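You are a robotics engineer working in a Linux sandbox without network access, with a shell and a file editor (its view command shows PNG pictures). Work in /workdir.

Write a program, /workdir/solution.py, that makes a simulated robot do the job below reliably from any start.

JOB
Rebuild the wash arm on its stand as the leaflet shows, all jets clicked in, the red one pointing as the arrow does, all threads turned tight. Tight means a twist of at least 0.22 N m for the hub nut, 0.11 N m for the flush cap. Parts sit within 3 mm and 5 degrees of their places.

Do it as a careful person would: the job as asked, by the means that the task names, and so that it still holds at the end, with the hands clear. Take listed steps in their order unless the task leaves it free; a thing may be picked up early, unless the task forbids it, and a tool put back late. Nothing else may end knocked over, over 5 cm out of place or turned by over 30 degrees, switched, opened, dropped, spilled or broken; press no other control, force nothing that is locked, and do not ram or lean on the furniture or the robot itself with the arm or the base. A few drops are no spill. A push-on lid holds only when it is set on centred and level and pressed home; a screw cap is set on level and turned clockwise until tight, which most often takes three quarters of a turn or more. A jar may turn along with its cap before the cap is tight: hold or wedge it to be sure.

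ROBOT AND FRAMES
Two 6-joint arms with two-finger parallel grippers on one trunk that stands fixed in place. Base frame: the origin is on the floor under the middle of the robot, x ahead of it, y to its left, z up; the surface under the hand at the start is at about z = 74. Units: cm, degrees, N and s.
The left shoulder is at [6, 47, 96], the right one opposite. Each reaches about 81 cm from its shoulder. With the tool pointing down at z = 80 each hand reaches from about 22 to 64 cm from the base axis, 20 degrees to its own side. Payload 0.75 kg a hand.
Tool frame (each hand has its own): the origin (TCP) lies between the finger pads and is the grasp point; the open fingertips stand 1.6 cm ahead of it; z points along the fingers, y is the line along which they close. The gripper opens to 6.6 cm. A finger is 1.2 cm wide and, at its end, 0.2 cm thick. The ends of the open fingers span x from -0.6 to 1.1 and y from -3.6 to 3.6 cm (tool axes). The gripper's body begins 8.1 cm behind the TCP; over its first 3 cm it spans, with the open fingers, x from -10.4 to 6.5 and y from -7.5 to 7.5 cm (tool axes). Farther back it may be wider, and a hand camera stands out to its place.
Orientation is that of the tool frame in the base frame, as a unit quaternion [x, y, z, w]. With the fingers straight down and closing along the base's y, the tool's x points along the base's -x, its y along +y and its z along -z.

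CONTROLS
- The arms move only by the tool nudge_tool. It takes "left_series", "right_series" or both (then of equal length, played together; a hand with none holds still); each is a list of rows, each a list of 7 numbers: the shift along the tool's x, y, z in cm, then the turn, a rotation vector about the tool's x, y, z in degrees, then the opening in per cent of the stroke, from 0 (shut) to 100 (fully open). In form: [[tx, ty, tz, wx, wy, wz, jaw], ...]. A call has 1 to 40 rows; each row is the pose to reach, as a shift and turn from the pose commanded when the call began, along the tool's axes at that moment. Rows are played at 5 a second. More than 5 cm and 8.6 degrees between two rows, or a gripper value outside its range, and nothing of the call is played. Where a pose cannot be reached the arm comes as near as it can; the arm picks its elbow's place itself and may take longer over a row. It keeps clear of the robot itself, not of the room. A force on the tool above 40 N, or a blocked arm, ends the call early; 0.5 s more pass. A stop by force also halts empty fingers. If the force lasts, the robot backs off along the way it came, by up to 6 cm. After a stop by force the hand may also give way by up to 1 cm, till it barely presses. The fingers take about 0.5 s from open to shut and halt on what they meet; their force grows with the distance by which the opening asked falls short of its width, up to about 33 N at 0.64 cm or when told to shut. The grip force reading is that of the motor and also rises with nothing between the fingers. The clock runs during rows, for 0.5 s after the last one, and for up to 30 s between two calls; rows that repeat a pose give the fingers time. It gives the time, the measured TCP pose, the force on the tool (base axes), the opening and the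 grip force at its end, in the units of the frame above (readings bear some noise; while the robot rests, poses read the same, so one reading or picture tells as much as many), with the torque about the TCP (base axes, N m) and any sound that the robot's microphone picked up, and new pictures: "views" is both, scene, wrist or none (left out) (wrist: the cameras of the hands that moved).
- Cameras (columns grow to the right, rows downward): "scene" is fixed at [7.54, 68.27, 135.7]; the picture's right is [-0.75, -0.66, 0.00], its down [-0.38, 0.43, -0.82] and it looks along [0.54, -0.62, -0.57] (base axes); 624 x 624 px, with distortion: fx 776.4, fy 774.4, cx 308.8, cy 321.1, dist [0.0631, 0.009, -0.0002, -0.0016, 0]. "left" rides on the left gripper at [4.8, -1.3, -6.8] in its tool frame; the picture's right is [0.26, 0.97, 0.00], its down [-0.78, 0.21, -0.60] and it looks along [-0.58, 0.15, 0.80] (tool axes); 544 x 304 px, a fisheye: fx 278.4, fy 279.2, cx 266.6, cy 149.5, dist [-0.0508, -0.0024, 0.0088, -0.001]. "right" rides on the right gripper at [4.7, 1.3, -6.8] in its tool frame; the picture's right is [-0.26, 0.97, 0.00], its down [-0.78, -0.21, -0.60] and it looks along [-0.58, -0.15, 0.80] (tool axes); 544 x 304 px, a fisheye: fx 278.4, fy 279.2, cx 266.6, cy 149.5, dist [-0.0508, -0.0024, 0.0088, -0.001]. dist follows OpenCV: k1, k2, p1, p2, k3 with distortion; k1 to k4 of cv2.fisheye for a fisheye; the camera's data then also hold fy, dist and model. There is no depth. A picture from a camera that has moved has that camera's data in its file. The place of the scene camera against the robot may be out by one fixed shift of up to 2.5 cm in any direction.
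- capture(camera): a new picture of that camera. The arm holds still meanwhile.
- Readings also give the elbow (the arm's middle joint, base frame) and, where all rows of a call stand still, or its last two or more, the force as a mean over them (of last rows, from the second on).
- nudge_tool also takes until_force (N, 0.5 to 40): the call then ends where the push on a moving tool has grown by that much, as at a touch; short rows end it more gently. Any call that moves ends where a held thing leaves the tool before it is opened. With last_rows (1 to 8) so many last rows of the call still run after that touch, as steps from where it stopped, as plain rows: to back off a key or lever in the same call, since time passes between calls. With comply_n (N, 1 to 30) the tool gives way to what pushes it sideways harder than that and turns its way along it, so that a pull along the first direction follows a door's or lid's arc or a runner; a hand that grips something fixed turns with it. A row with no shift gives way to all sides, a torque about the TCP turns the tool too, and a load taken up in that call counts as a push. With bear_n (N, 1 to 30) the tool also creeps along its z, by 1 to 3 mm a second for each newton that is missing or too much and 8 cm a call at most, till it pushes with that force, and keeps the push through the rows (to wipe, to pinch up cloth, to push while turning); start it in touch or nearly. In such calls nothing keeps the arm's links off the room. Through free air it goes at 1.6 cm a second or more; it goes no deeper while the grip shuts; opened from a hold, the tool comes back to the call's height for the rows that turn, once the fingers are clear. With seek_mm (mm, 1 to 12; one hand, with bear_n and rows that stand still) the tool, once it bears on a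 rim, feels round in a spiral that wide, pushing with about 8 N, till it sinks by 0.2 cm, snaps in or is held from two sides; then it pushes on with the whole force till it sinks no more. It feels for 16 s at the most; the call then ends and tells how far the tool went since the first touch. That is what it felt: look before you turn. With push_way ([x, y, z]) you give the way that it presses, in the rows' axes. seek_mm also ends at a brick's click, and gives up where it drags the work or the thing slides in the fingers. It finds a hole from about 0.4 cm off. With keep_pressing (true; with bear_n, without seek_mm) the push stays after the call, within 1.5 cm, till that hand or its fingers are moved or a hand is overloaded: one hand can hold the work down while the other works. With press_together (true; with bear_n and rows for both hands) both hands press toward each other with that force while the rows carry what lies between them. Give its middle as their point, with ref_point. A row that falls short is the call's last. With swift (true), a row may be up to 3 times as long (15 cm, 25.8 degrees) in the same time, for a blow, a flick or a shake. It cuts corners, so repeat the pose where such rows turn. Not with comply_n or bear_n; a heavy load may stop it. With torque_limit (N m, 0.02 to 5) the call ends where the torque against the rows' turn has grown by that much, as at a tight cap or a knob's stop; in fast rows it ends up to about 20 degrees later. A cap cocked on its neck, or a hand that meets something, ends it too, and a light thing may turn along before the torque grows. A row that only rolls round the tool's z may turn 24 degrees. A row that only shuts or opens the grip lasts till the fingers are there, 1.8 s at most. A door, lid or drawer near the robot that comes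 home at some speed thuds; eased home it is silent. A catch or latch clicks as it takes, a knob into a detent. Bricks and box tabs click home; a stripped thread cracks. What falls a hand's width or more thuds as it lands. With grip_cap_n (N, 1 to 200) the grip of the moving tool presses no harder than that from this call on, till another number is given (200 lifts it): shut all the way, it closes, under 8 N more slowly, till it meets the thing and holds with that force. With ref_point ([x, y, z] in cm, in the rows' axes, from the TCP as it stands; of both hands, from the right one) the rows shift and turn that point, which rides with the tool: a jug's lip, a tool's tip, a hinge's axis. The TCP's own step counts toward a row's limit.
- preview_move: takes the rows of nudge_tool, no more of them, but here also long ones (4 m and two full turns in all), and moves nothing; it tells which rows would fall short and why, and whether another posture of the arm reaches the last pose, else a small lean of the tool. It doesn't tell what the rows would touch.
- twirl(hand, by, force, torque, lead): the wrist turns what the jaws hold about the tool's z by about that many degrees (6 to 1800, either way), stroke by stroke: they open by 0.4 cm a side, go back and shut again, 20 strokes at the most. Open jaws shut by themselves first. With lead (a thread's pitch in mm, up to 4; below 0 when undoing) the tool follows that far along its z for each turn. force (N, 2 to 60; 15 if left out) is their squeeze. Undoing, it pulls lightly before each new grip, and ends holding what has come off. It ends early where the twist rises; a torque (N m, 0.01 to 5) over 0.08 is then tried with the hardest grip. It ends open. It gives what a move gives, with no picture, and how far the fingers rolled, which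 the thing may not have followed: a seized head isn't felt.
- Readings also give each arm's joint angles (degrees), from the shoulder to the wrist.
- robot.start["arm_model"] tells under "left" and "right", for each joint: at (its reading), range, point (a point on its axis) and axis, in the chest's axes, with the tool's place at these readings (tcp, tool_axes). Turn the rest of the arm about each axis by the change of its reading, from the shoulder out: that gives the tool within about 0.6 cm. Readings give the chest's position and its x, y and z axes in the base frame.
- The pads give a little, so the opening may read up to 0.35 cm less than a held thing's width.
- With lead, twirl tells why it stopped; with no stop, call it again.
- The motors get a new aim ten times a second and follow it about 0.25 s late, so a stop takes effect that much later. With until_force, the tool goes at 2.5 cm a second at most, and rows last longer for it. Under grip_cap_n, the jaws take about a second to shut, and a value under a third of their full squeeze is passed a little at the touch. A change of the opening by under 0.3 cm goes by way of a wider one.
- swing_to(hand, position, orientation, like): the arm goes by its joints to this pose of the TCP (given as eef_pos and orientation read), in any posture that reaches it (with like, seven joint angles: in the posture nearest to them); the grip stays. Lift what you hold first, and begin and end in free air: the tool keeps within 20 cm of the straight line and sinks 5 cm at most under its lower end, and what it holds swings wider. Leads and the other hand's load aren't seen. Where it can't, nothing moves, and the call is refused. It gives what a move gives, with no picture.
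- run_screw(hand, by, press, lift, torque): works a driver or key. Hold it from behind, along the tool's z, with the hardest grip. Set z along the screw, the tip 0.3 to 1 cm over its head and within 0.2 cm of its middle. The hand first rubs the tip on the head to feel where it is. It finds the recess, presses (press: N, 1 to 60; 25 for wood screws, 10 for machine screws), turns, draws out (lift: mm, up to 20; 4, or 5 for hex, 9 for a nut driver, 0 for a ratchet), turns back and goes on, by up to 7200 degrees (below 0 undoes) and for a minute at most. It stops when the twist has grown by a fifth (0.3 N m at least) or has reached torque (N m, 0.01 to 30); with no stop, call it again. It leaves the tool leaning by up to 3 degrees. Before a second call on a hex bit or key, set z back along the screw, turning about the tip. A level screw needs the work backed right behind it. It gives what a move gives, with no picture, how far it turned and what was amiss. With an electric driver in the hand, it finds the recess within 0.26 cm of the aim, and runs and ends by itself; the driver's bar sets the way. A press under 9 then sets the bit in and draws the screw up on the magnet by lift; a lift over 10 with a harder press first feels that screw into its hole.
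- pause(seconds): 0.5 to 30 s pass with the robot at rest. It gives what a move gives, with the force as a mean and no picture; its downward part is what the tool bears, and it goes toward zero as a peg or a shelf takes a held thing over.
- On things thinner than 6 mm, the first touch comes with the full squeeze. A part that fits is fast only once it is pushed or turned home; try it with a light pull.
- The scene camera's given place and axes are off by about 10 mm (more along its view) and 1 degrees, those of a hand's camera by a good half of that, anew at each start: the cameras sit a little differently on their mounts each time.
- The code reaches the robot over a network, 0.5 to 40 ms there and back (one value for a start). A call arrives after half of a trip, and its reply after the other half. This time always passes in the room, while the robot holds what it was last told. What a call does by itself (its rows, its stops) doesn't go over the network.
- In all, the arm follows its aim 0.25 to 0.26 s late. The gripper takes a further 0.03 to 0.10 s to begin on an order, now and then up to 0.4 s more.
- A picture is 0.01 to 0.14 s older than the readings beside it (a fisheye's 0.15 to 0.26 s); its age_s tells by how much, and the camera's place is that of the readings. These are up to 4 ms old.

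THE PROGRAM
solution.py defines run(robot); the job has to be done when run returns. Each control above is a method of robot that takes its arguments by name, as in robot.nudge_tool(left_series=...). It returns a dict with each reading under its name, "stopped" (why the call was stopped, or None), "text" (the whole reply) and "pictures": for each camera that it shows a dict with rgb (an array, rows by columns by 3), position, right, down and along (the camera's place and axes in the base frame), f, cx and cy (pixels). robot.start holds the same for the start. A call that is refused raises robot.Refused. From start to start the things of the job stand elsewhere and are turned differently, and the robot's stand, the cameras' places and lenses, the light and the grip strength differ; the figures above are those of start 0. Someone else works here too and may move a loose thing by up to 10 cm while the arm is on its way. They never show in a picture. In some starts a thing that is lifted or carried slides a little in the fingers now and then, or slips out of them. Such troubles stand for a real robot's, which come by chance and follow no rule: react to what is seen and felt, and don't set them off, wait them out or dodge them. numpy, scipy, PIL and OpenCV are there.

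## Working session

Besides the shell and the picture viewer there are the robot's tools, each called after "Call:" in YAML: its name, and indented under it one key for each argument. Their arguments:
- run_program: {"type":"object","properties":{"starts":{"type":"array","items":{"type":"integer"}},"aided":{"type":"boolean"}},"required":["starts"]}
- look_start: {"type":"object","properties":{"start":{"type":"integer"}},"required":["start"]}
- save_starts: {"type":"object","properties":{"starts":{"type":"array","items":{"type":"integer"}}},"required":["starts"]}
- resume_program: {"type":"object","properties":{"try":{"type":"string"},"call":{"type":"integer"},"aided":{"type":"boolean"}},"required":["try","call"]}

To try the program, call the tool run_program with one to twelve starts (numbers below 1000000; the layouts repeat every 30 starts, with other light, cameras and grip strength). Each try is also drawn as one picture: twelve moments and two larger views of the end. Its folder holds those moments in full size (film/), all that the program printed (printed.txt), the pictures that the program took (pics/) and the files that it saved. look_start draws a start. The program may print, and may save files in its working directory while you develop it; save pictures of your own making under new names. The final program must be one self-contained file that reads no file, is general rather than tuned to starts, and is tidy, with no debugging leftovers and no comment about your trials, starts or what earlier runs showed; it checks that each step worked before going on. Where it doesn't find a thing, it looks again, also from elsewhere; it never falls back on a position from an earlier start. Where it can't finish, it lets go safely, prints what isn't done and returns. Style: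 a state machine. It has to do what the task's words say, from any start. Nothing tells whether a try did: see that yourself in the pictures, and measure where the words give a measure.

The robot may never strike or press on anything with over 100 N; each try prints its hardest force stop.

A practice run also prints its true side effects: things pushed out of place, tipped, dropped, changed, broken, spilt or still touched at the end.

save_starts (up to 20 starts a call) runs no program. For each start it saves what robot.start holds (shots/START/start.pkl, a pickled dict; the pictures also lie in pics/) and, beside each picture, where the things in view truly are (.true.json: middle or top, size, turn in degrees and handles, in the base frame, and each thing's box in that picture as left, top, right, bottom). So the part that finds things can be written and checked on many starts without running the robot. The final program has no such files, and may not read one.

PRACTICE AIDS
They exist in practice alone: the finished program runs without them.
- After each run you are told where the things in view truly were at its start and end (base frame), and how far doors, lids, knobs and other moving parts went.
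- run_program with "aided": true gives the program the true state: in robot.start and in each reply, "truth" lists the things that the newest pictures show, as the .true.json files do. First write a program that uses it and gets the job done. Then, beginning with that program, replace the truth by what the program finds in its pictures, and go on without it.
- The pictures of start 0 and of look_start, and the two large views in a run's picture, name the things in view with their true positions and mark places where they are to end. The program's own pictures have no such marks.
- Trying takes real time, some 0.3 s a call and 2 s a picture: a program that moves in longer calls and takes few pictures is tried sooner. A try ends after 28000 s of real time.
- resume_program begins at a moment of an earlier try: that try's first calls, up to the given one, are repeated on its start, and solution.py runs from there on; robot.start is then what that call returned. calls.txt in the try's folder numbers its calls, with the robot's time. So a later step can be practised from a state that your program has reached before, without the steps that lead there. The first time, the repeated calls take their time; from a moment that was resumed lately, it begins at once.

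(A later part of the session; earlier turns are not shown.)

```bash
cd /workdir; sed -n 1,360p src/h_job.py
```

```text
# ---------------------------------------------------------------- the job

# Poses of the left hand's survey, mirrored for the right: x, y, z, yaw, pitch, roll and the opening.
# The last two, with the fingers half shut, serve the calibration.
SURVEY = [(43, 10, 97, -145, -10, -5, STROKE), (50, 22, 92, -90, -15, 0, STROKE), (56, 29, 94, -65, -10, -5, STROKE),
          (54, 23, 93, -60, -5, 0, STROKE), (30, 3, 94, -15, -15, 0, STROKE), (30, 32, 94, -15, -10, -5, STROKE),
          (56, 37, 94, 25, 0, 0, STROKE), (57, 39, 95, 55, -10, 0, STROKE), (53, 35, 94, 70, -15, 0, STROKE),
          (46, 32, 94, 135, -15, -5, STROKE), (44, 24, 88, 10, 12, 15, 2.5), (42, 18, 86, -50, 10, -15, 2.5)]
HOVER, PECK = 0.35, 0.6
MOST_SETBACKS = 6
BORNE_OUT = 0.35    # the support from which a fit is believed
PICTURE_TOP = 1.6   # of what begins beyond this x of the tool, the camera sees too little

# How far a held part may be from where it is thought to be: along the pads, across them and upward, and its turns.
GRIPPED = (0.2, 0.03, 0.002, 1.0, 2.0, 3.0)
CARRIED = (0.002, 0.03, 0.2, 1.0, 2.0, 3.0)
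SLIPPED = (0.25, 0.04, 0.25, 2.0, 10.0, 8.0)

# Where a part that doesn't enter is tried next: away from the arm's shoulder, and to the side.
ASIDES = [(0, 0), (0, 0), (-0.15, 0), (-0.1, 0.15), (-0.1, -0.15), (0.15, 0), (-0.27, 0)]


class Job:
    """The state machine: each state is a method that gives the next state."""

    def __init__(self, robot):
        self.robot, self.arms = robot, [Arm(robot, side) for side in SIGN]
        self.things, self.doubted, self.fitted = [], set(), {}
        self.setbacks, self.moves, self.surveys = Counter(), Counter(), 0
        self.arm, self.seat, self.ground = self.arms[0], SEATS[0], None
        self.part = self.grasp = self.held = self.origin = self.purpose = None
        self.shift = self.spots = self.spin = self.freed = None

    def run(self):
        state = self.survey
        while state:
            state = self.step(state)
        undone = [seat.kind.name for seat in SEATS if seat not in self.fitted]
        print("Not done: " + ", ".join(undone) if undone else "The wash arm is rebuilt.")

    def step(self, state):
        try:
            return state()
        except (Trouble, self.robot.Refused, np.linalg.LinAlgError) as trouble:
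            print(f"{self.seat.kind.name}, {state.__name__}: {trouble}")
            self.setbacks.update([self.seat, self.part])
            if state == self.pick:
                self.part.missed.append(self.grasp.tool.R)
            if self.setbacks[self.seat] <= MOST_SETBACKS + 3:
                return self.recover
            return None if state == self.give_up else self.give_up

    # ---- what is known

    def known(self, kind):
        return [thing for thing in self.things if thing.kind is kind]

    def loose(self, *kinds):
        return [thing for thing in self.things if thing.kind in kinds and thing not in self.fitted.values()]

    def others(self, *things):
        return [thing for thing in self.things if thing not in things]

    @property
    def stand(self):
        return self.known(STAND)[0]

    def place(self, height=0.0):
        """The point at this height over the stand's foot on the axis of the present seat."""
        return self.stand.pose.place([self.seat.x, 0, height])

    def move_stand(self, pose):
        """Takes the stand, with all that is fitted on it, to be at this pose."""
        self.stand.pose = pose
        for seat, part in self.fitted.items():
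            part.pose = pose @ flat(seat.x, 0, 0, seat.height)

    def unclicked(self):
        """How many of the fitted jets aren't held by their catches, as the sounds tell."""
        return sum(seat.kind in JETS for seat in self.fitted) - sum(arm.clicks for arm in self.arms)

    def at_seat(self):
        """Whether the part was last known to be on its seat's axis."""
        return norm((self.part.pose.p - self.place())[:2]) < 0.5 and self.part.pose.p[2] > TABLE + 3

    # ---- looking

    def use(self, arm):
        """Makes room for an arm."""
        self.arm = arm
        for other in self.arms:
            if other is not arm:
                other.park()

    def tour(self, poses):
        views = []
        for arm in self.arms:
            self.use(arm)
            arm.travel(arm.reachable(arm.tool + Z * max(0.0, 93 - arm.tool.p[2])))
            s = SIGN[arm.side]
            for x, y, z, yaw, pitch, roll, opening in poses:
                arm.go(Pose((x, y * s, z), downward(yaw * s, pitch, roll * s)), opening=opening, step=4.0)
                arm.resync()
                views.append(arm.look())
        return views

    def inspect(self, point, distance, sides=(-45, 45)):
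        """Pictures of a place from several sides, by the nearer hand."""
        self.use(min(self.arms, key=lambda arm: arm.distance(point) - 8 * (arm is self.arm)))
        arm, views = self.arm, []
        for side in sides:
            tool = viewpoint(arm, point, arm.bearing(point) + side, distance, cloud_of(self.things))
            if tool:
                arm.travel(tool, STROKE)
                views.append(arm.look())
        return views

    def see_stand(self, views, slack):
        """Refits the stand, which may be off by slack, by what carries the present seat. Gives how well that shows."""
        self.move_stand(flat(*self.stand.pose.p[:2], self.stand.pose.yaw))
        carrier = self.known(self.seat.carrier)[0]
        borne = [part for seat, part in self.fitted.items()
                 if carrier.kind is WASH_ARM and seat.kind in (NUT, CAP, JET) and seat is not self.seat]
        whole = carrier.bearing(borne)
        whole.expect((slack, slack, 0.1, 0.3, 0.3, 4 * slack), pivot=whole.pose.local(self.place(DECK)))
        score = refit(whole, views, self.others(carrier, *borne))
        if score > BORNE_OUT:
            self.move_stand(whole.pose @ carrier.pose.inverse() @ self.stand.pose)
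        return score

    def check_stand(self, views, slack, least=BORNE_OUT):
        if self.see_stand(views, slack) < least:
            self.doubted.add(self.stand)
            raise Trouble("the stand isn't where it was")

    def see_part(self, view):
        """Refits the loose part."""
        part, before = self.part, self.part.pose
        level, tilt = (0.005, 0.5) if before.tilt < 1 and part.kind in PARTS else (0.06, 3.0)
        part.expect((0.2, 0.2, level, tilt, tilt, 1.0 if part.kind is WASH_ARM else 5.0), eye=view.eye.p)
        score = refit(part, [view], self.things)
        if ((score + overlap(part, [view])) / 2 - 0.05 if part.kind.colour else score) < BORNE_OUT:
            part.pose = before
            raise Trouble(f"the {part.kind.name} isn't where it was")

    def see_on_seat(self, part, seat, views, heights):
        """Fits a part from these heights over its seat. Gives its pose in the seat's frame, if it shows there."""
        frame, tries = self.stand.pose @ flat(seat.x, 0, 0, seat.height), []
        for height in heights:
            guess = Thing(part.kind, frame + Z * height, (0.1, 0.1, 0.4, 1.5, 1.5, 1.0 if part.kind is WASH_ARM else 6.0))
            refit(guess, views, self.others(part))
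            tries.append(guess)
        best = best_of(tries, lambda guess: merit(guess, views, self.others(part)))[0]
        return frame.inverse() @ best.pose if best.score > BORNE_OUT else None

    def see_held(self, view, usual=CARRIED):
        """Refits the part between the fingers; gives whether it shows there."""
        part, across, up = self.part, view.tool.R[:, 1], way_out(view.tool)
        if part.kind is WASH_ARM:
            usual = (0.2, 0.03, 0.12, 1.0, 4.0, 3.0)
        fits = []
        for spread, doubt in ((usual, 0), (SLIPPED, 0.1)):
            part.pose = view.tool @ self.held
            part.expect(spread, np.c_[np.cross(across, up), across, up],
                        self.held.local([PAD_MIDDLE, 0, FINGERTIP - 0.5]), view.eye.p)
            fits.append((refit(part, [view], self.things) - doubt, part.pose))
        score, pose = max(fits, key=lambda result: result[0])
        if score > 0.25:
            self.held = view.tool.inverse() @ pose
        part.pose = view.tool @ self.held
        return score > 0.25

    # ---- handling

    def grip(self):
        """Shuts the fingers on the part and checks that they have it."""
        self.arm.grip(0.0)
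        if abs(self.arm.width + 0.1 - 2 * GRIPS[self.part.kind].radius) > 0.4:
            raise Trouble(f"the fingers have shut to {self.arm.width} cm on the {self.part.kind.name}")

    def release(self):
        """Opens the fingers as wide as there is room for."""
        width, points = 2 * GRIPS[self.part.kind].radius, cloud_of(self.others(self.part))
        gaps = {opening: clearance_from_above(self.arm.tool, width + 0.9, opening, points)
                for opening in width + np.array([0.9, 1.2, 1.5, 1.8, 2.2])}
        self.arm.grip(max(opening for opening, gap in gaps.items() if gap >= min(0.3, max(gaps.values()) - 0.03)))
        self.held = None

    def reach_for(self, see):
        """Brings the open fingers round the thing to be gripped, looking on the way."""
        arm, part, grasp = self.arm, self.part, self.grasp

        def over(rise):
            tool = part.pose @ grasp.held.inverse()
            return tool + way_out(tool) * rise
        tips = grasp.tool.place([PAD_MIDDLE, 0, FINGERTIP])[2]
        rise = min(2.5, part.cloud[:, 2].max() - tips + 0.4)
        arm.travel(arm.reachable(over(rise + 4.5)), grasp.opening)
        if arm.tool.local(part.cloud)[:, 0].min() < PICTURE_TOP:
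            see(arm.look())
        arm.go(arm.reachable(over(rise + 1.5)))
        for attempt in range(4):
            arm.land(over(rise), 0.12, 3)
            if attempt < 2:
                see(arm.look())
            if attempt or norm((over(rise).p - arm.tool.p)[:2]) < 0.2:
                arm.sink(over(0))
                if (abs(arm.tool.local(over(0).p)) < (0.25, 0.35, 0.22)).all() or attempt == 3:
                    break
                arm.go(arm.reachable(over(rise + 0.5)), step=1.0)

    def lift(self, rise):
        """Lifts the held part. Far out the shoulder can't raise the wash arm, so that is drawn nearer first."""
        arm, start = self.arm, self.arm.tool
        inward, drawn = -turn(Z * arm.bearing(start.p))[:, 0], 0.0
        if self.part.kind is WASH_ARM:
            for drawn in np.arange(0, 6.1, 1.5):
                arm.go(arm.reachable(start + Z * 1.2 + inward * drawn), step=0.8, relax=False)
                if arm.tool.p[2] > start.p[2] + 0.6:
                    break
            drawn += min(2.5, 5 * overload(arm, arm.tool) + drawn)
        arm.go(arm.reachable(start + Z * rise + inward * drawn), step=0.7)
        arm.resync()

    def sight(self):
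        """Takes a picture and checks that the part is still held."""
        view = self.arm.look()
        if not self.see_held(view):
            raise Trouble(f"the {self.part.kind.name} doesn't show between the fingers")
        return [view]

    def carry(self, goal):
        """Takes the held part up, across and down to a tool pose; the wash arm is kept level."""
        arm = self.arm
        if self.part.kind is not WASH_ARM:
            return arm.travel(arm.reachable(goal))
        path = swept(arm, *[tool + Z * (TRAVEL_HEIGHT + 1 - tool.p[2]) for tool in (arm.tool, goal)])
        if path is None:
            raise Trouble("the wash arm can't be kept level on its way")
        arm.go(*path, arm.reachable(goal), step=2.0)
        arm.resync()

    def tool_at(self, height, aside=0 * Z):
        """The tool's pose that has the held part at this height over the present seat."""
        return self.stand.pose @ flat(self.seat.x, 0, self.spin, height) @ self.held.inverse() + aside

    def height(self):
        return self.stand.pose.local(self.arm.tool.place(self.held.p))[2]

    # ---- states: finding things and deciding

    def survey(self):
        """Calibrates the arms and finds the things; anew if something big was moved meanwhile."""
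        for arm in self.arms:
            arm.forget()
        views = self.tour(SURVEY)
        self.things, self.surveys = take_stock(views), self.surveys + 1
        self.doubted = {thing for thing in self.loose(*PARTS) if thing.pose.tilt > 1}
        sound = (len(self.things) >= sum(INVENTORY.values()) - 2
                 and all(stood_still(thing, views, self.things) for thing in self.loose(STAND, ARM_BOARD)))
        return self.choose if sound or self.surveys > 2 else self.survey

    def search(self):
        """Looks over the whole counter anew for all that isn't fitted."""
        views = self.tour(SURVEY[:-2])
        if not self.fitted:
            self.things = []
        elif self.stand in self.doubted:
            self.refind_stand(views, COUNTER)
        self.things, self.doubted = self.others(*self.loose(WASH_ARM, *PARTS)), set()
        for kind, count in INVENTORY.items():
            if len(self.known(kind)) < count:
                self.things += find(kind, views, COUNTER, self.things, count - len(self.known(kind)))
        if not (self.known(STAND) and self.loose(self.seat.kind)):
            raise Trouble(f"the stand or the {self.seat.kind.name} is nowhere to be seen")
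        return self.choose

    def refind_stand(self, views, area):
        found = find(STAND, views, area, self.others(self.stand, *self.fitted.values()))
        if found:
            pose = found[0].pose
            self.move_stand(pose @ flat(0, 0, 180 * (abs(wrap(pose.yaw - self.stand.pose.yaw)) > 90), 0))
            self.doubted.discard(self.stand)
        return found

    def look_again(self):
        """Looks for a thing in doubt from nearby, then from farther off."""
        thing = self.stand if self.stand in self.doubted else self.part
        for distance, reach, sides in ((17, 4, (-45, 45)), (26, 15, (-70, 0, 70)))[thing is self.stand:]:
            views, area = self.inspect(thing.middle, distance, sides), around(thing.middle, reach)
            if thing is self.stand:
                if self.refind_stand(views, area):
                    return self.choose
            elif views:
                if self.near_seat(views):
                    self.doubted.discard(thing)
                    return self.choose
                for found in find(thing.kind, views, area, self.others(thing)):
                    moved, thing.pose = norm(found.middle - thing.middle), found.pose
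                    if distance < 20 or moved < 1:
                        self.doubted.discard(thing)
                    return self.choose
        return self.search

    def near_seat(self, views):
        """Whether a part that was lost near its seat shows on it, at whatever height."""
        part, seat = self.part, self.seat
        if part.kind is not seat.kind or norm((part.pose.p - self.place())[:2]) > 3:
            return False
        off = self.see_on_seat(part, seat, views, np.arange(0, seat.entry - seat.height, 1.0))
        if off:
            part.pose = self.stand.pose @ flat(seat.x, 0, 0, seat.height) @ off
        return off is not None

    def choose(self):
        """Takes up the next step of the leaflet."""
        seats = [seat for seat in SEATS if seat not in self.fitted]
        if self.unclicked() > 0 and self.setbacks[self.seat] < MOST_SETBACKS - 1:
            return self.look_again if self.stand in self.doubted else self.press_home
        if not seats:
            return self.review if self.setbacks[self.seat] <= MOST_SETBACKS else self.finish
        self.seat = seats[0]
        if self.setbacks[self.seat] > MOST_SETBACKS:
            return self.finish
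        if not (self.known(STAND) and self.loose(self.seat.kind)):
            return self.search
        if self.stand in self.doubted:
            return self.look_again
        self.shift, self.ground = plan_drag(self.arms, self.stand, seats, self.loose(WASH_ARM, *BOARDS, *PARTS))
        reach = UPRIGHT_REACH + 1.5 + 12 * math.sin(math.radians(GRIPS[self.seat.kind].lean))
        if (min(arm.distance(self.place()) for arm in self.arms) < reach and self.place()[0] > NEAREST_SEAT
                and (self.fitted or self.moves[STAND] > 1 or norm(self.shift) < 3)):
            self.shift, self.ground = 0 * Z, footprint(self.stand.pose, 16, 1.6)
        blocking = in_the_way(self.loose(*PARTS), self.ground) if self.shift.any() or self.seat.kind is WASH_ARM else []
        if self.shift.any() and self.freed in self.loose(*PARTS):
            blocking = [self.freed]
        if blocking:
            self.part = max(blocking, key=lambda thing: thing.axis[2])
            return self.look_again if self.unsure() else self.plan_clearing
        if self.shift.any():
            return self.drag
        self.part = min(self.loose(self.seat.kind), key=self.effort)
        return self.look_again if self.unsure() else self.plan_fitting

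    def effort(self, part):
        """Parts that stand upright within reach of the seat's arm are taken first."""
        arm = min(self.arms, key=lambda arm: arm.distance(self.place()))
        return 0.3 * part.pose.tilt + max(arm.distance(part.middle), 50) + 20 * self.setbacks[part] - 60 * (part is self.part)

    def unsure(self):
        return self.part in self.doubted

    def plan_fitting(self):
        """Plans to take the part straight to its seat. After setbacks it is first moved, so as to be gripped otherwise."""
        self.grasp = plan_fit(self.arms, self.part, self.seat, self.stand.pose, self.others(self.part))
        stuck = self.setbacks[self.part] > 2 * (self.moves[self.part] + 1) and self.part.kind in PARTS and not self.at_seat()
        if self.grasp is None or stuck:
            return self.plan_clearing
```

```bash
cd /workdir; sed -n 361,710p src/h_job.py
```

```text
        self.purpose, self.spots = self.insert, []
        return self.pick

    def plan_clearing(self):
        """Plans to set the part down where it can be fitted from, or first to move what keeps the hand from it."""
        part = self.part
        self.moves[part] += 1
        if self.moves[part] > 8 or part.kind is WASH_ARM:
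            raise Trouble(f"there is no way to fit the {part.kind.name} from where it is")
        self.purpose = self.put_down
        neighbours = [thing for thing in self.loose(*PARTS) if thing is not part and self.moves[thing] <= self.moves[part]]
        for most in (RISKY, 3 * RISKY):
            if self.plan_move(self.others(part), most):
                return self.pick
            away = []
            for group in filter(None, (neighbours, self.loose(WASH_ARM), [self.stand, *self.fitted.values()])):
                away += group
                state = self.plan_move(self.others(part, *away), most) and self.make_room(group)
                if state:
                    return state
        raise Trouble(f"the {part.kind.name} can't be gripped where it is")

    def make_room(self, group):
        """The state that takes these things out of the way of the planned grasp, or None."""
        part, grasp = self.part, self.grasp
        if group[0].kind in PARTS:
            self.part = min(group, key=lambda thing: (not hinders(thing.cloud, grasp), norm(thing.middle - part.middle)))
            self.moves[self.part] += 1
            return self.plan_clearing
        shift = plan_dodge(self.arms, group, grasp, self.others(*group))
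        if shift is None:
            return None
        if group[0] is self.stand:
            self.shift, self.freed = shift, part
            return self.drag
        self.grasp, shift = plan_haul(self.arms, group[0], shift, self.others(*group))
        if self.grasp is None:
            return None
        self.part, self.spots = group[0], [bedded(group[0].pose + shift, self.loose(*BOARDS))]
        return self.pick

    def plan_move(self, obstacles, most):
        """Chooses a grasp and free spots for the part, to stand upright if that can be. Gives the grasp or None."""
        part = self.part
        seat = next(seat for seat in SEATS if seat.kind is part.kind and seat not in self.fitted)
        place = self.stand.pose.place([seat.x, 0, 0]) + self.shift
        fitter = min(self.arms, key=lambda arm: arm.distance(place))
        taken_points = np.r_[cloud_of(self.others(part)), self.ground]
        for arms, upright in (([fitter], True), (self.arms, True), (self.arms, False)):
            self.spots = free_spots(arms, taken_points, (place + part.middle) / 2)
            if not upright:
                self.spots = beds(arms, part.kind, self.spots[:30], obstacles) if part.pose.tilt > 40 else []
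            self.grasp = plan_rest(self.arms, part, self.spots, obstacles, most) if self.spots else None
            if self.grasp:
                break
        return self.grasp

    # ---- states: moving things

    def drag(self):
        """Draws the stand over the counter, by its collar or by the wash arm's hub."""
        self.moves[STAND] += 1
        self.part = self.fitted.get(SEATS[1], self.stand)
        self.grasp, shift = plan_haul(self.arms, self.part, self.shift, self.others(self.part))
        if self.grasp is None or self.moves[STAND] > 8:
            raise Trouble("the stand can't be brought within reach")
        arm = self.grasp.arm
        self.use(arm)
        self.reach_for(lambda view: self.check_stand([view], 0.3))
        self.grip()
        start, held, force = arm.tool, arm.tool.inverse() @ self.stand.pose, 8.0
        way, length = shift / norm(shift), norm(shift)
        for _ in range(int(length) + 10):
            gone = (arm.tool.p - start.p) @ way
            if gone > length - 0.7:
                break
            aim = start + way * min(length, gone + 2.0)
            pull = (aim.p - arm.tool.p) * [1, 1, 0]
            stopped = arm.play([arm.pushing(arm.joints(aim), pull / norm(pull) * force + 4 * Z)] * 3)
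            force = min(15.0, max(2.0, force - 3 if stopped else force + 0.8 * ((aim.p - arm.tool.p) @ way - 0.5)))
            if arm.width < 3:
                break
            self.move_stand(flat(*arm.tool.place(held.p)[:2], self.stand.pose.yaw))
        arm.relax()
        self.release()
        arm.withdraw(8.0)
        self.doubted.add(self.stand)
        return self.choose

    def pick(self):
        arm, part = self.grasp.arm, self.part
        self.use(arm)
        arm.snapped = False
        self.reach_for(self.see_part)
        self.grip()
        self.origin, held = part.pose, arm.tool.inverse() @ part.pose
        point = held.place(Z * GRIPS[part.kind].heights[0])
        self.held = held.turned(swing(held.R[:, 2], held.R[:, 2] * [1, 0, 1] / norm(held.R[::2, 2])), point) + -point * Y
        if part.kind in THREADS and self.at_seat():
            self.spin = (self.stand.pose.inverse() @ part.pose).yaw
            return self.screw
        self.see_held(arm.look(), GRIPPED)
        self.lift(3.5)
        self.sight()
        return self.purpose

    def resting_place(self):
        """Where to leave the held part: at a planned spot, at any free one, or where it was taken from."""
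        arm, part = self.arm, self.part
        if part.kind is WASH_ARM:
            return self.spots[0] if self.spots else self.origin
        ground = footprint(self.stand.pose, 24, 13) if self.stand in self.doubted else self.ground
        anywhere = free_spots([arm], np.r_[cloud_of(self.others(part)), ground], arm.tool.p, 20)
        for spots in (self.spots, anywhere, [(*spot, yaw) for spot in anywhere[:5] for yaw in range(0, 360, 60)]):
            pose = stowing(arm, part.kind, self.held, spots, self.others(part))[1]
            if pose:
                return pose
        return self.origin

    def put_down(self):
        arm, part, pose = self.arm, self.part, self.resting_place()
        self.carry(pose @ self.held.inverse() + Z * 3)
        self.see_held(arm.look())
        goal = pose @ self.held.inverse()
        arm.land(goal + Z * 0.4, 0.15, 2)
        arm.sink(goal + Z * -0.25)
        arm.relax()
        part.pose, self.freed = pose, None
        self.release()
        arm.withdraw(5.0)
        if pose.tilt > 1 or part.kind is WASH_ARM:
            self.doubted.add(part)
        return self.choose

    # ---- states: fitting a part

    def insert(self):
        """Brings the held part over its seat, lines it up by sight and tries whether it enters."""
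        arm, seat = self.arm, self.seat
        tool = fitting(arm, seat, self.stand.pose, self.held, self.others(self.part), arm.tool, math.inf)[1]
        if tool is None:
            raise Trouble(f"the {seat.kind.name} can't be fitted as it is held")
        self.spin = (self.stand.pose.inverse() @ tool @ self.held).yaw
        if seat.kind is WASH_ARM and abs(self.spin) > 90:
            self.move_stand(self.stand.pose @ flat(0, 0, 180, 0))
            self.spin = 0.0
        self.line_up()
        for away, aside in ASIDES:
            aside = turn(Z * arm.bearing(self.place())) @ [away, aside, 0]
            self.hover(aside)
            arm.sink(self.tool_at(seat.entry - PECK, aside))
            if self.height() < seat.entry - PECK / 2 or arm.snapped:
                return self.screw if seat.kind in THREADS else self.click if seat.kind in JETS else self.lower
            self.feel_depth()
            arm.go(arm.reachable(self.tool_at(seat.entry + 1.5)), step=0.7)
            arm.resync()
        raise Trouble(f"the {seat.kind.name} doesn't go on")

    def line_up(self):
        """Sights the stand from over the seat. The wash arm would hide it, so that is held to one side."""
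        arm, seat, across = self.arm, self.seat, self.stand.pose.R[:, 1]
        beside = across * np.sign(across @ (shoulder(arm.side) - self.place())) * 6.0 * (seat.kind is WASH_ARM)
        self.carry(self.tool_at(seat.entry + 4.0, beside))
        if self.see_stand(self.sight(), 0.6) < BORNE_OUT:
            arm.go(arm.reachable(self.tool_at(seat.entry + 8.0, beside)))
            self.check_stand(self.sight(), 0.6)
        arm.go(arm.reachable(self.tool_at(seat.entry + 4.0)), arm.reachable(self.tool_at(seat.entry + 2.0)))

    def hover(self, aside):
        """Holds the part just over its seat, till the pictures show it in line."""
        arm, seat = self.arm, self.seat
        play = 0.15 if seat.kind is WASH_ARM else 0.07
        for _ in range(4):
            arm.land(self.tool_at(seat.entry + HOVER, aside), 0.7 * play)
            views = self.sight()
            if seat.kind is not WASH_ARM:
                self.check_stand(views, 0.15, least=0.2)
            if norm((self.tool_at(seat.entry + HOVER, aside).place(self.held.p) - arm.tool.place(self.held.p))[:2]) < play:
                break

    def feel_depth(self):
        """A part that meets its seat too early is farther from the camera than it seemed."""
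        ray = self.held.p - camera_mount(self.arm.side, self.arm.errors).p
        early = np.clip(self.height() - self.seat.entry, 0, 0.3)
        if self.seat.kind is not WASH_ARM:
            self.held = self.held + ray * early / max(-self.arm.tool.R[2] @ ray, 0.5 * norm(ray))

    def lower(self):
        """Slides the bush, the wash arm or the washer down the spindle, and rocks it where it catches."""
        arm, seat = self.arm, self.seat
        for rock in (0, 0, 2, -2, 4, -4):
            arm.go(self.tool_at(seat.height - 0.4).turned(turn(Z * rock), self.place()), step=0.4, relax=False)
            if self.height() < seat.height + 0.25:
                break
        if self.height() > seat.height + 0.8:
            raise Trouble(f"the {seat.kind.name} sticks on the spindle")
        arm.relax()
        self.release()
        return self.check

    def click(self):
        """Presses the jet till it snaps in, and lets go while still pressing."""
        self.push()
        if self.height() > self.seat.height + 0.45 and not self.arm.snapped:
            raise Trouble(f"the {self.seat.kind.name} doesn't go into its hole")
        self.arm.press(4)
        self.release()
        return self.check

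    def push(self):
        for force in (5, 8, 11, 14):
            self.arm.press(force)
            if self.arm.snapped:
                break

    def press_home(self):
        """Presses on the jets with the fingertips, the latest first, till none is unclicked."""
        jets = [(seat, part) for seat, part in self.fitted.items() if seat.kind in JETS]
        for self.seat, self.part in reversed(jets):
            top = self.seat.height + JETS[self.seat.kind]
            arm, R = plan_press(self.arms, self.place(top), self.others(self.part))

            def over(rise):
                return Pose(self.place(top + rise) - R @ [PAD_MIDDLE, 0, FINGERTIP], R)
            self.use(arm)
            arm.travel(arm.reachable(over(4.0)), 3.0, TABLE + top + 3)
            self.check_stand([arm.look()], 0.4)
            arm.go(arm.reachable(over(2.0)), opening=0.0)
            arm.land(over(0.5), 0.1)
            arm.snapped = False
            arm.sink(over(-0.3))
            self.push()
            arm.withdraw(4.0)
            if self.unclicked() <= 0:
                return self.choose
        self.seat, self.part = jets[-1]
        del self.fitted[self.seat]
        raise Trouble("a jet doesn't click in")

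    def screw(self):
        """Turns the nut or the cap down, stroke by stroke, and tightens it."""
        arm, seat, thread = self.arm, self.seat, THREADS[self.seat.kind]
        arm.go(self.tool_at(seat.height + 0.2), step=0.3, relax=False)
        height, grip = self.height(), GRIPS[seat.kind]
        self.part.pose, self.held = arm.tool @ self.held, None
        arm.relax()

        def round_by(angle, lead):
            """Readings along a turn about the seat's axis, clockwise from above."""
            start = flat(*self.place()[:2], arm.tool.yaw, self.place(height)[2]) @ Pose((0, 0, 0), turn(Z * 180) @ DOWN)
            start = start @ Pose((-PAD_MIDDLE, 0, grip.beyond - FINGERTIP - grip.heights[0]))
            return [arm.joints(start.turned(turn(-Z * a), self.place()) + -Z * lead * a / 360)
                    for a in np.linspace(0, angle, 2 + int(abs(angle) / 7.9))[1:]]
        for _ in range(14):
            before = arm.q[5]
            stopped = arm.play([arm.pushing(q, -1.5 * Z) for q in round_by(ROLL_RANGE - before, thread.pitch)],
                               torque_limit=0.12)
            if stopped == OUT_OF_REACH:
                raise Trouble(f"the hand has no room to turn the {seat.kind.name}")
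            height = max(seat.height, height - thread.pitch * (arm.q[5] - before) / 360)
            while stopped and arm.twist < thread.twist and arm.q[5] < ROLL_RANGE + 10:
                arm.run([arm.command + np.eye(6)[5] * np.clip(0.5 + 7 * (thread.twist - arm.twist), 1.0, 3.0)])
            tight = arm.twist >= thread.twist
            arm.relax()
            if tight:
                self.release()
                return self.check
            arm.grip(2 * (grip.radius + 0.7))
            arm.follow(round_by(-ROLL_RANGE - arm.q[5], 0.0))
            self.grip()
        raise Trouble(f"the {seat.kind.name} doesn't get tight")

    def sits(self, part, seat, views):
        """Whether the views show a part at home on its seat; where they show it off, its pose is noted."""
        off = self.see_on_seat(part, seat, views, [0.0])
        if off is None:
            self.doubted.add(part)
            return False
        part.pose = self.stand.pose @ flat(seat.x, 0, 0, seat.height) @ off
        askew = abs(off.yaw) if part.kind in (WASH_ARM, DRIVE_JET) else 0.0
        return norm(off.p[:2]) < 0.5 and off.p[2] < 0.32 and max(off.tilt, askew) < 3.5

    def check(self):
        """Draws the hand back and looks whether the part sits."""
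        arm, part, seat = self.arm, self.part, self.seat
        arm.withdraw(5.0)
        part.pose = self.stand.pose @ flat(seat.x, 0, 0, seat.height)
        views = [arm.look()]
        self.check_stand(views, 0.4)
        if not self.sits(part, seat, views):
            views = self.inspect(part.middle, 15)
            self.check_stand(views, 0.4)
            if not self.sits(part, seat, views):
                raise Trouble(f"the {part.kind.name} doesn't sit")
        self.doubted.discard(part)
        self.fitted[seat] = part
        self.move_stand(flat(*self.stand.pose.p[:2], self.stand.pose.yaw))
        return self.choose

    # ---- states: ending and setbacks

    def review(self):
        """Looks along the wash arm once more, whether its caps and jets are all still in place."""
        if self.stand in self.doubted:
            return self.look_again
        for side in (-1, 1):
            views = self.inspect(self.stand.pose.place([9.5 * side, 0, DECK]), 17, (-50, 0, 50))
            for self.seat, self.part in list(self.fitted.items()):
                if self.seat.x * side > 0:
                    self.check_stand(views, 0.3)
                    if not self.sits(self.part, self.seat, views):
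                        del self.fitted[self.seat]
                        raise Trouble(f"the {self.part.kind.name} no longer sits")
        return self.finish

    def finish(self):
        for arm in self.arms:
            arm.park()

    def recover(self):
        """Gets the hand clear. A part that is still held is set down; one that isn't is looked for."""
        arm = self.arm
        arm.relax()
        if self.held is not None:
            self.part.pose = arm.tool @ self.held
            if arm.width > 0.8:
                self.lift(max(1.2, TRAVEL_HEIGHT - arm.tool.p[2]))
                return self.put_down
            self.part.pose.p[2] = min(self.part.pose.p[2], TABLE + (self.seat.height if self.at_seat() else 0))
        self.held = None
        arm.grip(min(STROKE, max(arm.opening, arm.width + 1.0)))
        arm.withdraw(5.0)
        if self.part in self.loose(WASH_ARM, *PARTS):
            self.doubted.add(self.part)
        return self.choose if self.things else self.survey

    def give_up(self):
        """Lowers what is still held till it touches, lets go and draws the hand back."""
        arm = self.arm
        if self.held is not None:
            arm.play([arm.joints(arm.tool + Z * (TABLE - (arm.tool @ self.held).p[2]))], until_force=12)
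        arm.grip(min(STROKE, arm.width + 1.5))
        arm.withdraw(6.0)


def run(robot):
    Job(robot).run()
```

```bash
cd /workdir; cat t9.py; echo ------; cat t31.py; echo ------; cat off.py; echo -----; cat t44.py; cat t43.py | head -30
```

```text
# offline: plan the first steps from stored surveys
from off import *
import time
def job(r):
    A,V,T=loaded(r,'fine'); n=lay(r); J=M.Job.__new__(M.Job); J.__init__(Fake(logof(r)[0][2])); J.arms=list(A.values()); J.things=T; out=['== %d'%n]
    for k in range(60):
        t=time.time()
        try:
            st=J.choose()
            if st==J.review or st==J.search: break
            if st==J.drag:
                J.moves[M.STAND]+=1; J.part=J.fitted.get(M.SEATS[1],J.stand); g,sh=M.plan_haul(J.arms,J.stand,J.part,J.shift,J.others(J.part))
                out.append('drag %s %s'%(sh[:2],g and (g.arm.side[0],int(g.lean),int(g.cost))))
                if g is None: break
                J.move_stand(J.stand.pose+sh); continue
            st=st()
            if st==J.plan_clearing: st=st()
            g=J.grasp; s='%s'%('L' if J.part.pose.tilt>30 else '')+'%s:%s%d c%d'%(J.part.kind.name.split()[0][:2]+J.part.kind.name.split()[1][0],g.arm.side[0],g.lean,g.cost)
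            if J.purpose==J.insert:
                tool=M.fitting(g.arm,J.seat,J.stand.pose,g.held,J.others(J.part),g.tool)[1]; J.part.pose=tool@g.held
                if J.part.kind is M.WASH_ARM:
                    E=np.array([(t@g.held).place([[16,1.6,0],[16,-1.6,0],[-16,1.6,0],[-16,-1.6,0]]) for t in M.swept(g.arm,g.tool+10*M.Z,tool+10*M.Z)]); k=np.unravel_index(E[...,0].argmax(),E.shape[:2])
                    out.append('WA %s over %.2f>%.2f ends x %.0f..%.0f(y%.0f)..%.0f minx %.0f miny %.0f'%(s,M.overload(g.arm,g.tool),M.overload(g.arm,tool),E[0,:,0].max(),E[k][0],E[k][1],E[-1,:,0].max(),E[...,0].min(),E[...,1].min()))
                J.fitted[J.seat]=J.part
                J.move_stand(J.stand.pose@M.flat(0,0,180*(J.part.kind is M.WASH_ARM and abs(M.wrap(J.part.pose.yaw-J.stand.pose.yaw))>90),0))
            else:
                J.part.pose=M.stowing(g.arm,J.part.kind,g.held,J.spots,J.others(J.part))[1]; up=len(J.spots[0])==2; s+='>'+('up%d'%J.part.pose.tilt if up else 'side')
                if up: J.part.pose=M.flat(*J.part.middle[:2],J.part.pose.yaw)
                elif J.part.kind is M.DRIVE_JET: J.part.pose=M.flat(*J.part.middle[:2],M.heading(J.part.axis))@M.on_counter(M.DRIVE_JET,M.turn(M.Y*90)@M.turn(M.Z*(18 if (J.part.pose.R[:,1]@np.cross(M.Z,J.part.axis))>0 else 162)))
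            if s[0]=='L' or time.time()-t>6: out.append(s+(' %.0fs'%(time.time()-t))*(time.time()-t>3))
        except M.Trouble as e: out.append(str(e)); break
    return ' | '.join(out)
import sys
pool(job,[r for r in SURVEYS if len(sys.argv)<2 or str(lay(r)) in sys.argv[1:]])
------
# stock-taking on all surveys vs truth. arg 'new' recomputes
import sys,os; from t28 import *
RUNS=SURVEYS+[r.split('/')[-1] for r in sorted(glob.glob('/workdir/runs/03[23]_*'))]+['031_start103','031_start97','026_start88']
def job(run):
    if 'new' in sys.argv or run[:3] in('016','017'):
        if 'new' in sys.argv: A,V=survey(run); T=M.take_stock(V)
        else: A,V,T=loaded(run,'fine')
    else: A,V,T=stocked(run)
    store(run,'fine',A,T); n=lay(run); D=[(t,versus(t,n)[0]) for t in T]; off=np.median([d for t,d in D if d is not None],0); out=[]
    for k,c in M.INVENTORY.items():
        if sum(t.kind is k for t in T)<c: out.append('MISSING '+k.name)
    for t,d in D:
        if d is not None and M.norm(d-off)>0.8 and t.kind not in M.BOARDS: out.append('%s at %s off %s'%(t.kind.name,t.middle.round(1),(d-off).round(1)))
        elif t.pose.tilt>1 and t.kind in M.PARTS: out.append('%s t%.0f'%(t.kind.name.split()[-1],t.pose.tilt))
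    return '%s L%d '%(run,n)+'; '.join(out)
if __name__=='__main__': pool(job,[r for r in RUNS if not any(a.isdigit() for a in sys.argv) or str(lay(r)) in sys.argv])
------
"""dev only: offline access to logged runs"""
import pickle, glob, numpy as np, cv2
from tools import save, grid, truth
import main as M
np.set_printoptions(precision=2,suppress=True,linewidth=200)
class Fake:
    def __init__(s,start): s.start=start
def logof(run):
    return pickle.load(open(glob.glob(f'/workdir/runs/{run}')[-1]+'/log.pkl','rb'))
def views(run):
    L=logof(run); R=Fake(L[0][2]); A={s:M.Arm(R,s) for s in M.SIGN}; V=[]
    for name,k,r in L:
        if name=='capture':
            a=A[k['camera']]; v=M.View(a,r['pictures'][a.side]); V.append(v)
        elif 'left_eef_pos' in r:
            for a in A.values(): a.read(r)
    return A,V
def loaded(run,name='rough'):
    A,V=views(run); C=pickle.load(open(glob.glob(f'/workdir/runs/{run}')[-1]+f'/{name}.pkl','rb'))
    for s,a in A.items(): a.errors,a.expected,a.sureness=C[s]
    for v in V: v.refresh()
    T=[M.Thing(KINDS[k],M.Pose(p,R),M.LEVEL if k in('stand','arm board','jet board') else M.LOOSE) for k,p,R in C.get('things',[])]
    return A,V,T
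KINDS={k.name:k for k in (M.JET,M.DRIVE_JET,M.CAP,M.NUT,M.WASHER,M.BUSH,M.WASH_ARM,M.STAND,M.ARM_BOARD,M.JET_BOARD)}
TN={'stand':'service stand'}
def store(run,name,A,T):
    C={s:(a.errors,a.expected,a.sureness) for s,a in A.items()}; C['things']=[(t.kind.name,t.pose.p,t.pose.R) for t in T]
    pickle.dump(C,open(glob.glob(f'/workdir/runs/{run}')[-1]+f'/{name}.pkl','wb'))
def versus(t,n):
    L=[x for x in truth(n) if x['name']==TN.get(t.kind.name,t.kind.name)]
    if not L: return None,None
    x=min(L,key=lambda x:np.linalg.norm(x['centre']-t.middle)); return t.middle-x['centre'],x
def drawn(v,T,s=2,gam=.8):
    im=cv2.resize((255*(v.rgb/255.)**gam).astype(np.uint8),None,fx=s,fy=s,interpolation=cv2.INTER_CUBIC)
    for t in T:
        for e in M.traces(t,[v],T):
            for a,w in zip(e.pixels,e.weights): cv2.circle(im,tuple(np.round(((a+.5)*s-.5)*8).astype(int)),7,(255,0,255) if w==1 else (0,255,255),-1,cv2.LINE_AA,3)
    return im
def crop(v,T,t,half=40,size=320):
    s=max(2,int(round(size/2/half))); im=drawn(v,T,s); m=v.pixels(t.middle if hasattr(t,'middle') else t); im=cv2.copyMakeBorder(im,*[half*s]*4,cv2.BORDER_CONSTANT); x,y=np.clip(m*s,0,[544*s,304*s]).astype(int)
    return cv2.resize(im[y:y+2*half*s,x:x+2*half*s],(size,size))
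SURVEYS=[r.split('/')[-1] for r in sorted(glob.glob('/workdir/runs/01[67]_*'))]
def lay(r): return int(r.split('start')[1])%30
def pool(job,items):
    from multiprocessing import Pool
    cv2.setNumThreads(0)
    with Pool(2) as p:
        for o in p.imap(job,items): print(o,flush=True)
-----
from t43 import *
for run,n,kind,at in (('036_start177',761,JET,(60,-1)),('036_start179',163,BUSH,(68,8)),('036_start172',400,NUT,(44,13)),('036_start170',116,BUSH,(74,35))):
    job=snap(run,n); job.part=min(job.loose(kind),key=lambda t:norm(t.middle[:2]-at)); job.doubted=set(); t=time.time()
    st=job.choose()
    for k in range(4):
        st=st()
        if st in(job.pick,job.drag): break
    g=job.grasp; print(run,st.__name__,job.part.kind.name,g.arm.side,g.lean,round(g.cost),g.arm.joints(g.tool).round(1),job.shift,job.spots and getattr(job.spots[0],'p',''),'%.0fs'%(time.time()-t))
import sys, numpy as np, math, time
import devjob as D, main as M
from main import *
class R: pass
def snap(run,n):
    job,name=D.load(f'runs/{run}/snap/{n}.pkl',R()); return job
if __name__=='__main__':
  for run,n,kind,at in (('036_start177',761,JET,(60,-1)),('036_start179',163,BUSH,(68,8)),('036_start172',400,NUT,(44,13))):
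    job=snap(run,n); part=min(job.loose(kind),key=lambda t:norm(t.middle[:2]-at)); print(run,part.middle,part.pose.tilt)
    others=job.others(part); grip=GRIPS[kind]
    for arm in job.arms:
        print(arm.side,arm.distance(part.middle),arm.errors[:6])
        rows=[]
        for lean in np.r_[LEANS,-LEANS]:
            for spin in range(0,360,10):
                Rr=part.pose.R@turn(Z*spin)@turn(Y*lean)@DOWN
                if -Rr[2,2]>0.5 and abs(Rr[2,1])<0.7:
                    for h in grip.heights:
                        tool=Pose(part.pose.place(Z*h)-Rr@[PAD_MIDDLE,0,FINGERTIP-grip.beyond],Rr)
                        s=strain(arm,tool,3.5)
                        if s<RISKY:
                            g=[(clearance_from_above(tool,2*grip.radius,2*(grip.radius+.45)+.2,t.cloud),t.kind.name) for t in others]
                            rows.append((min(g)[0],lean,spin,h,round(s,1),round(over_counter(tool,3),2),min(g)[1],round(lean_of(tool))))
        for r in sorted(rows,reverse=True)[:6]: print('   ',r)
```

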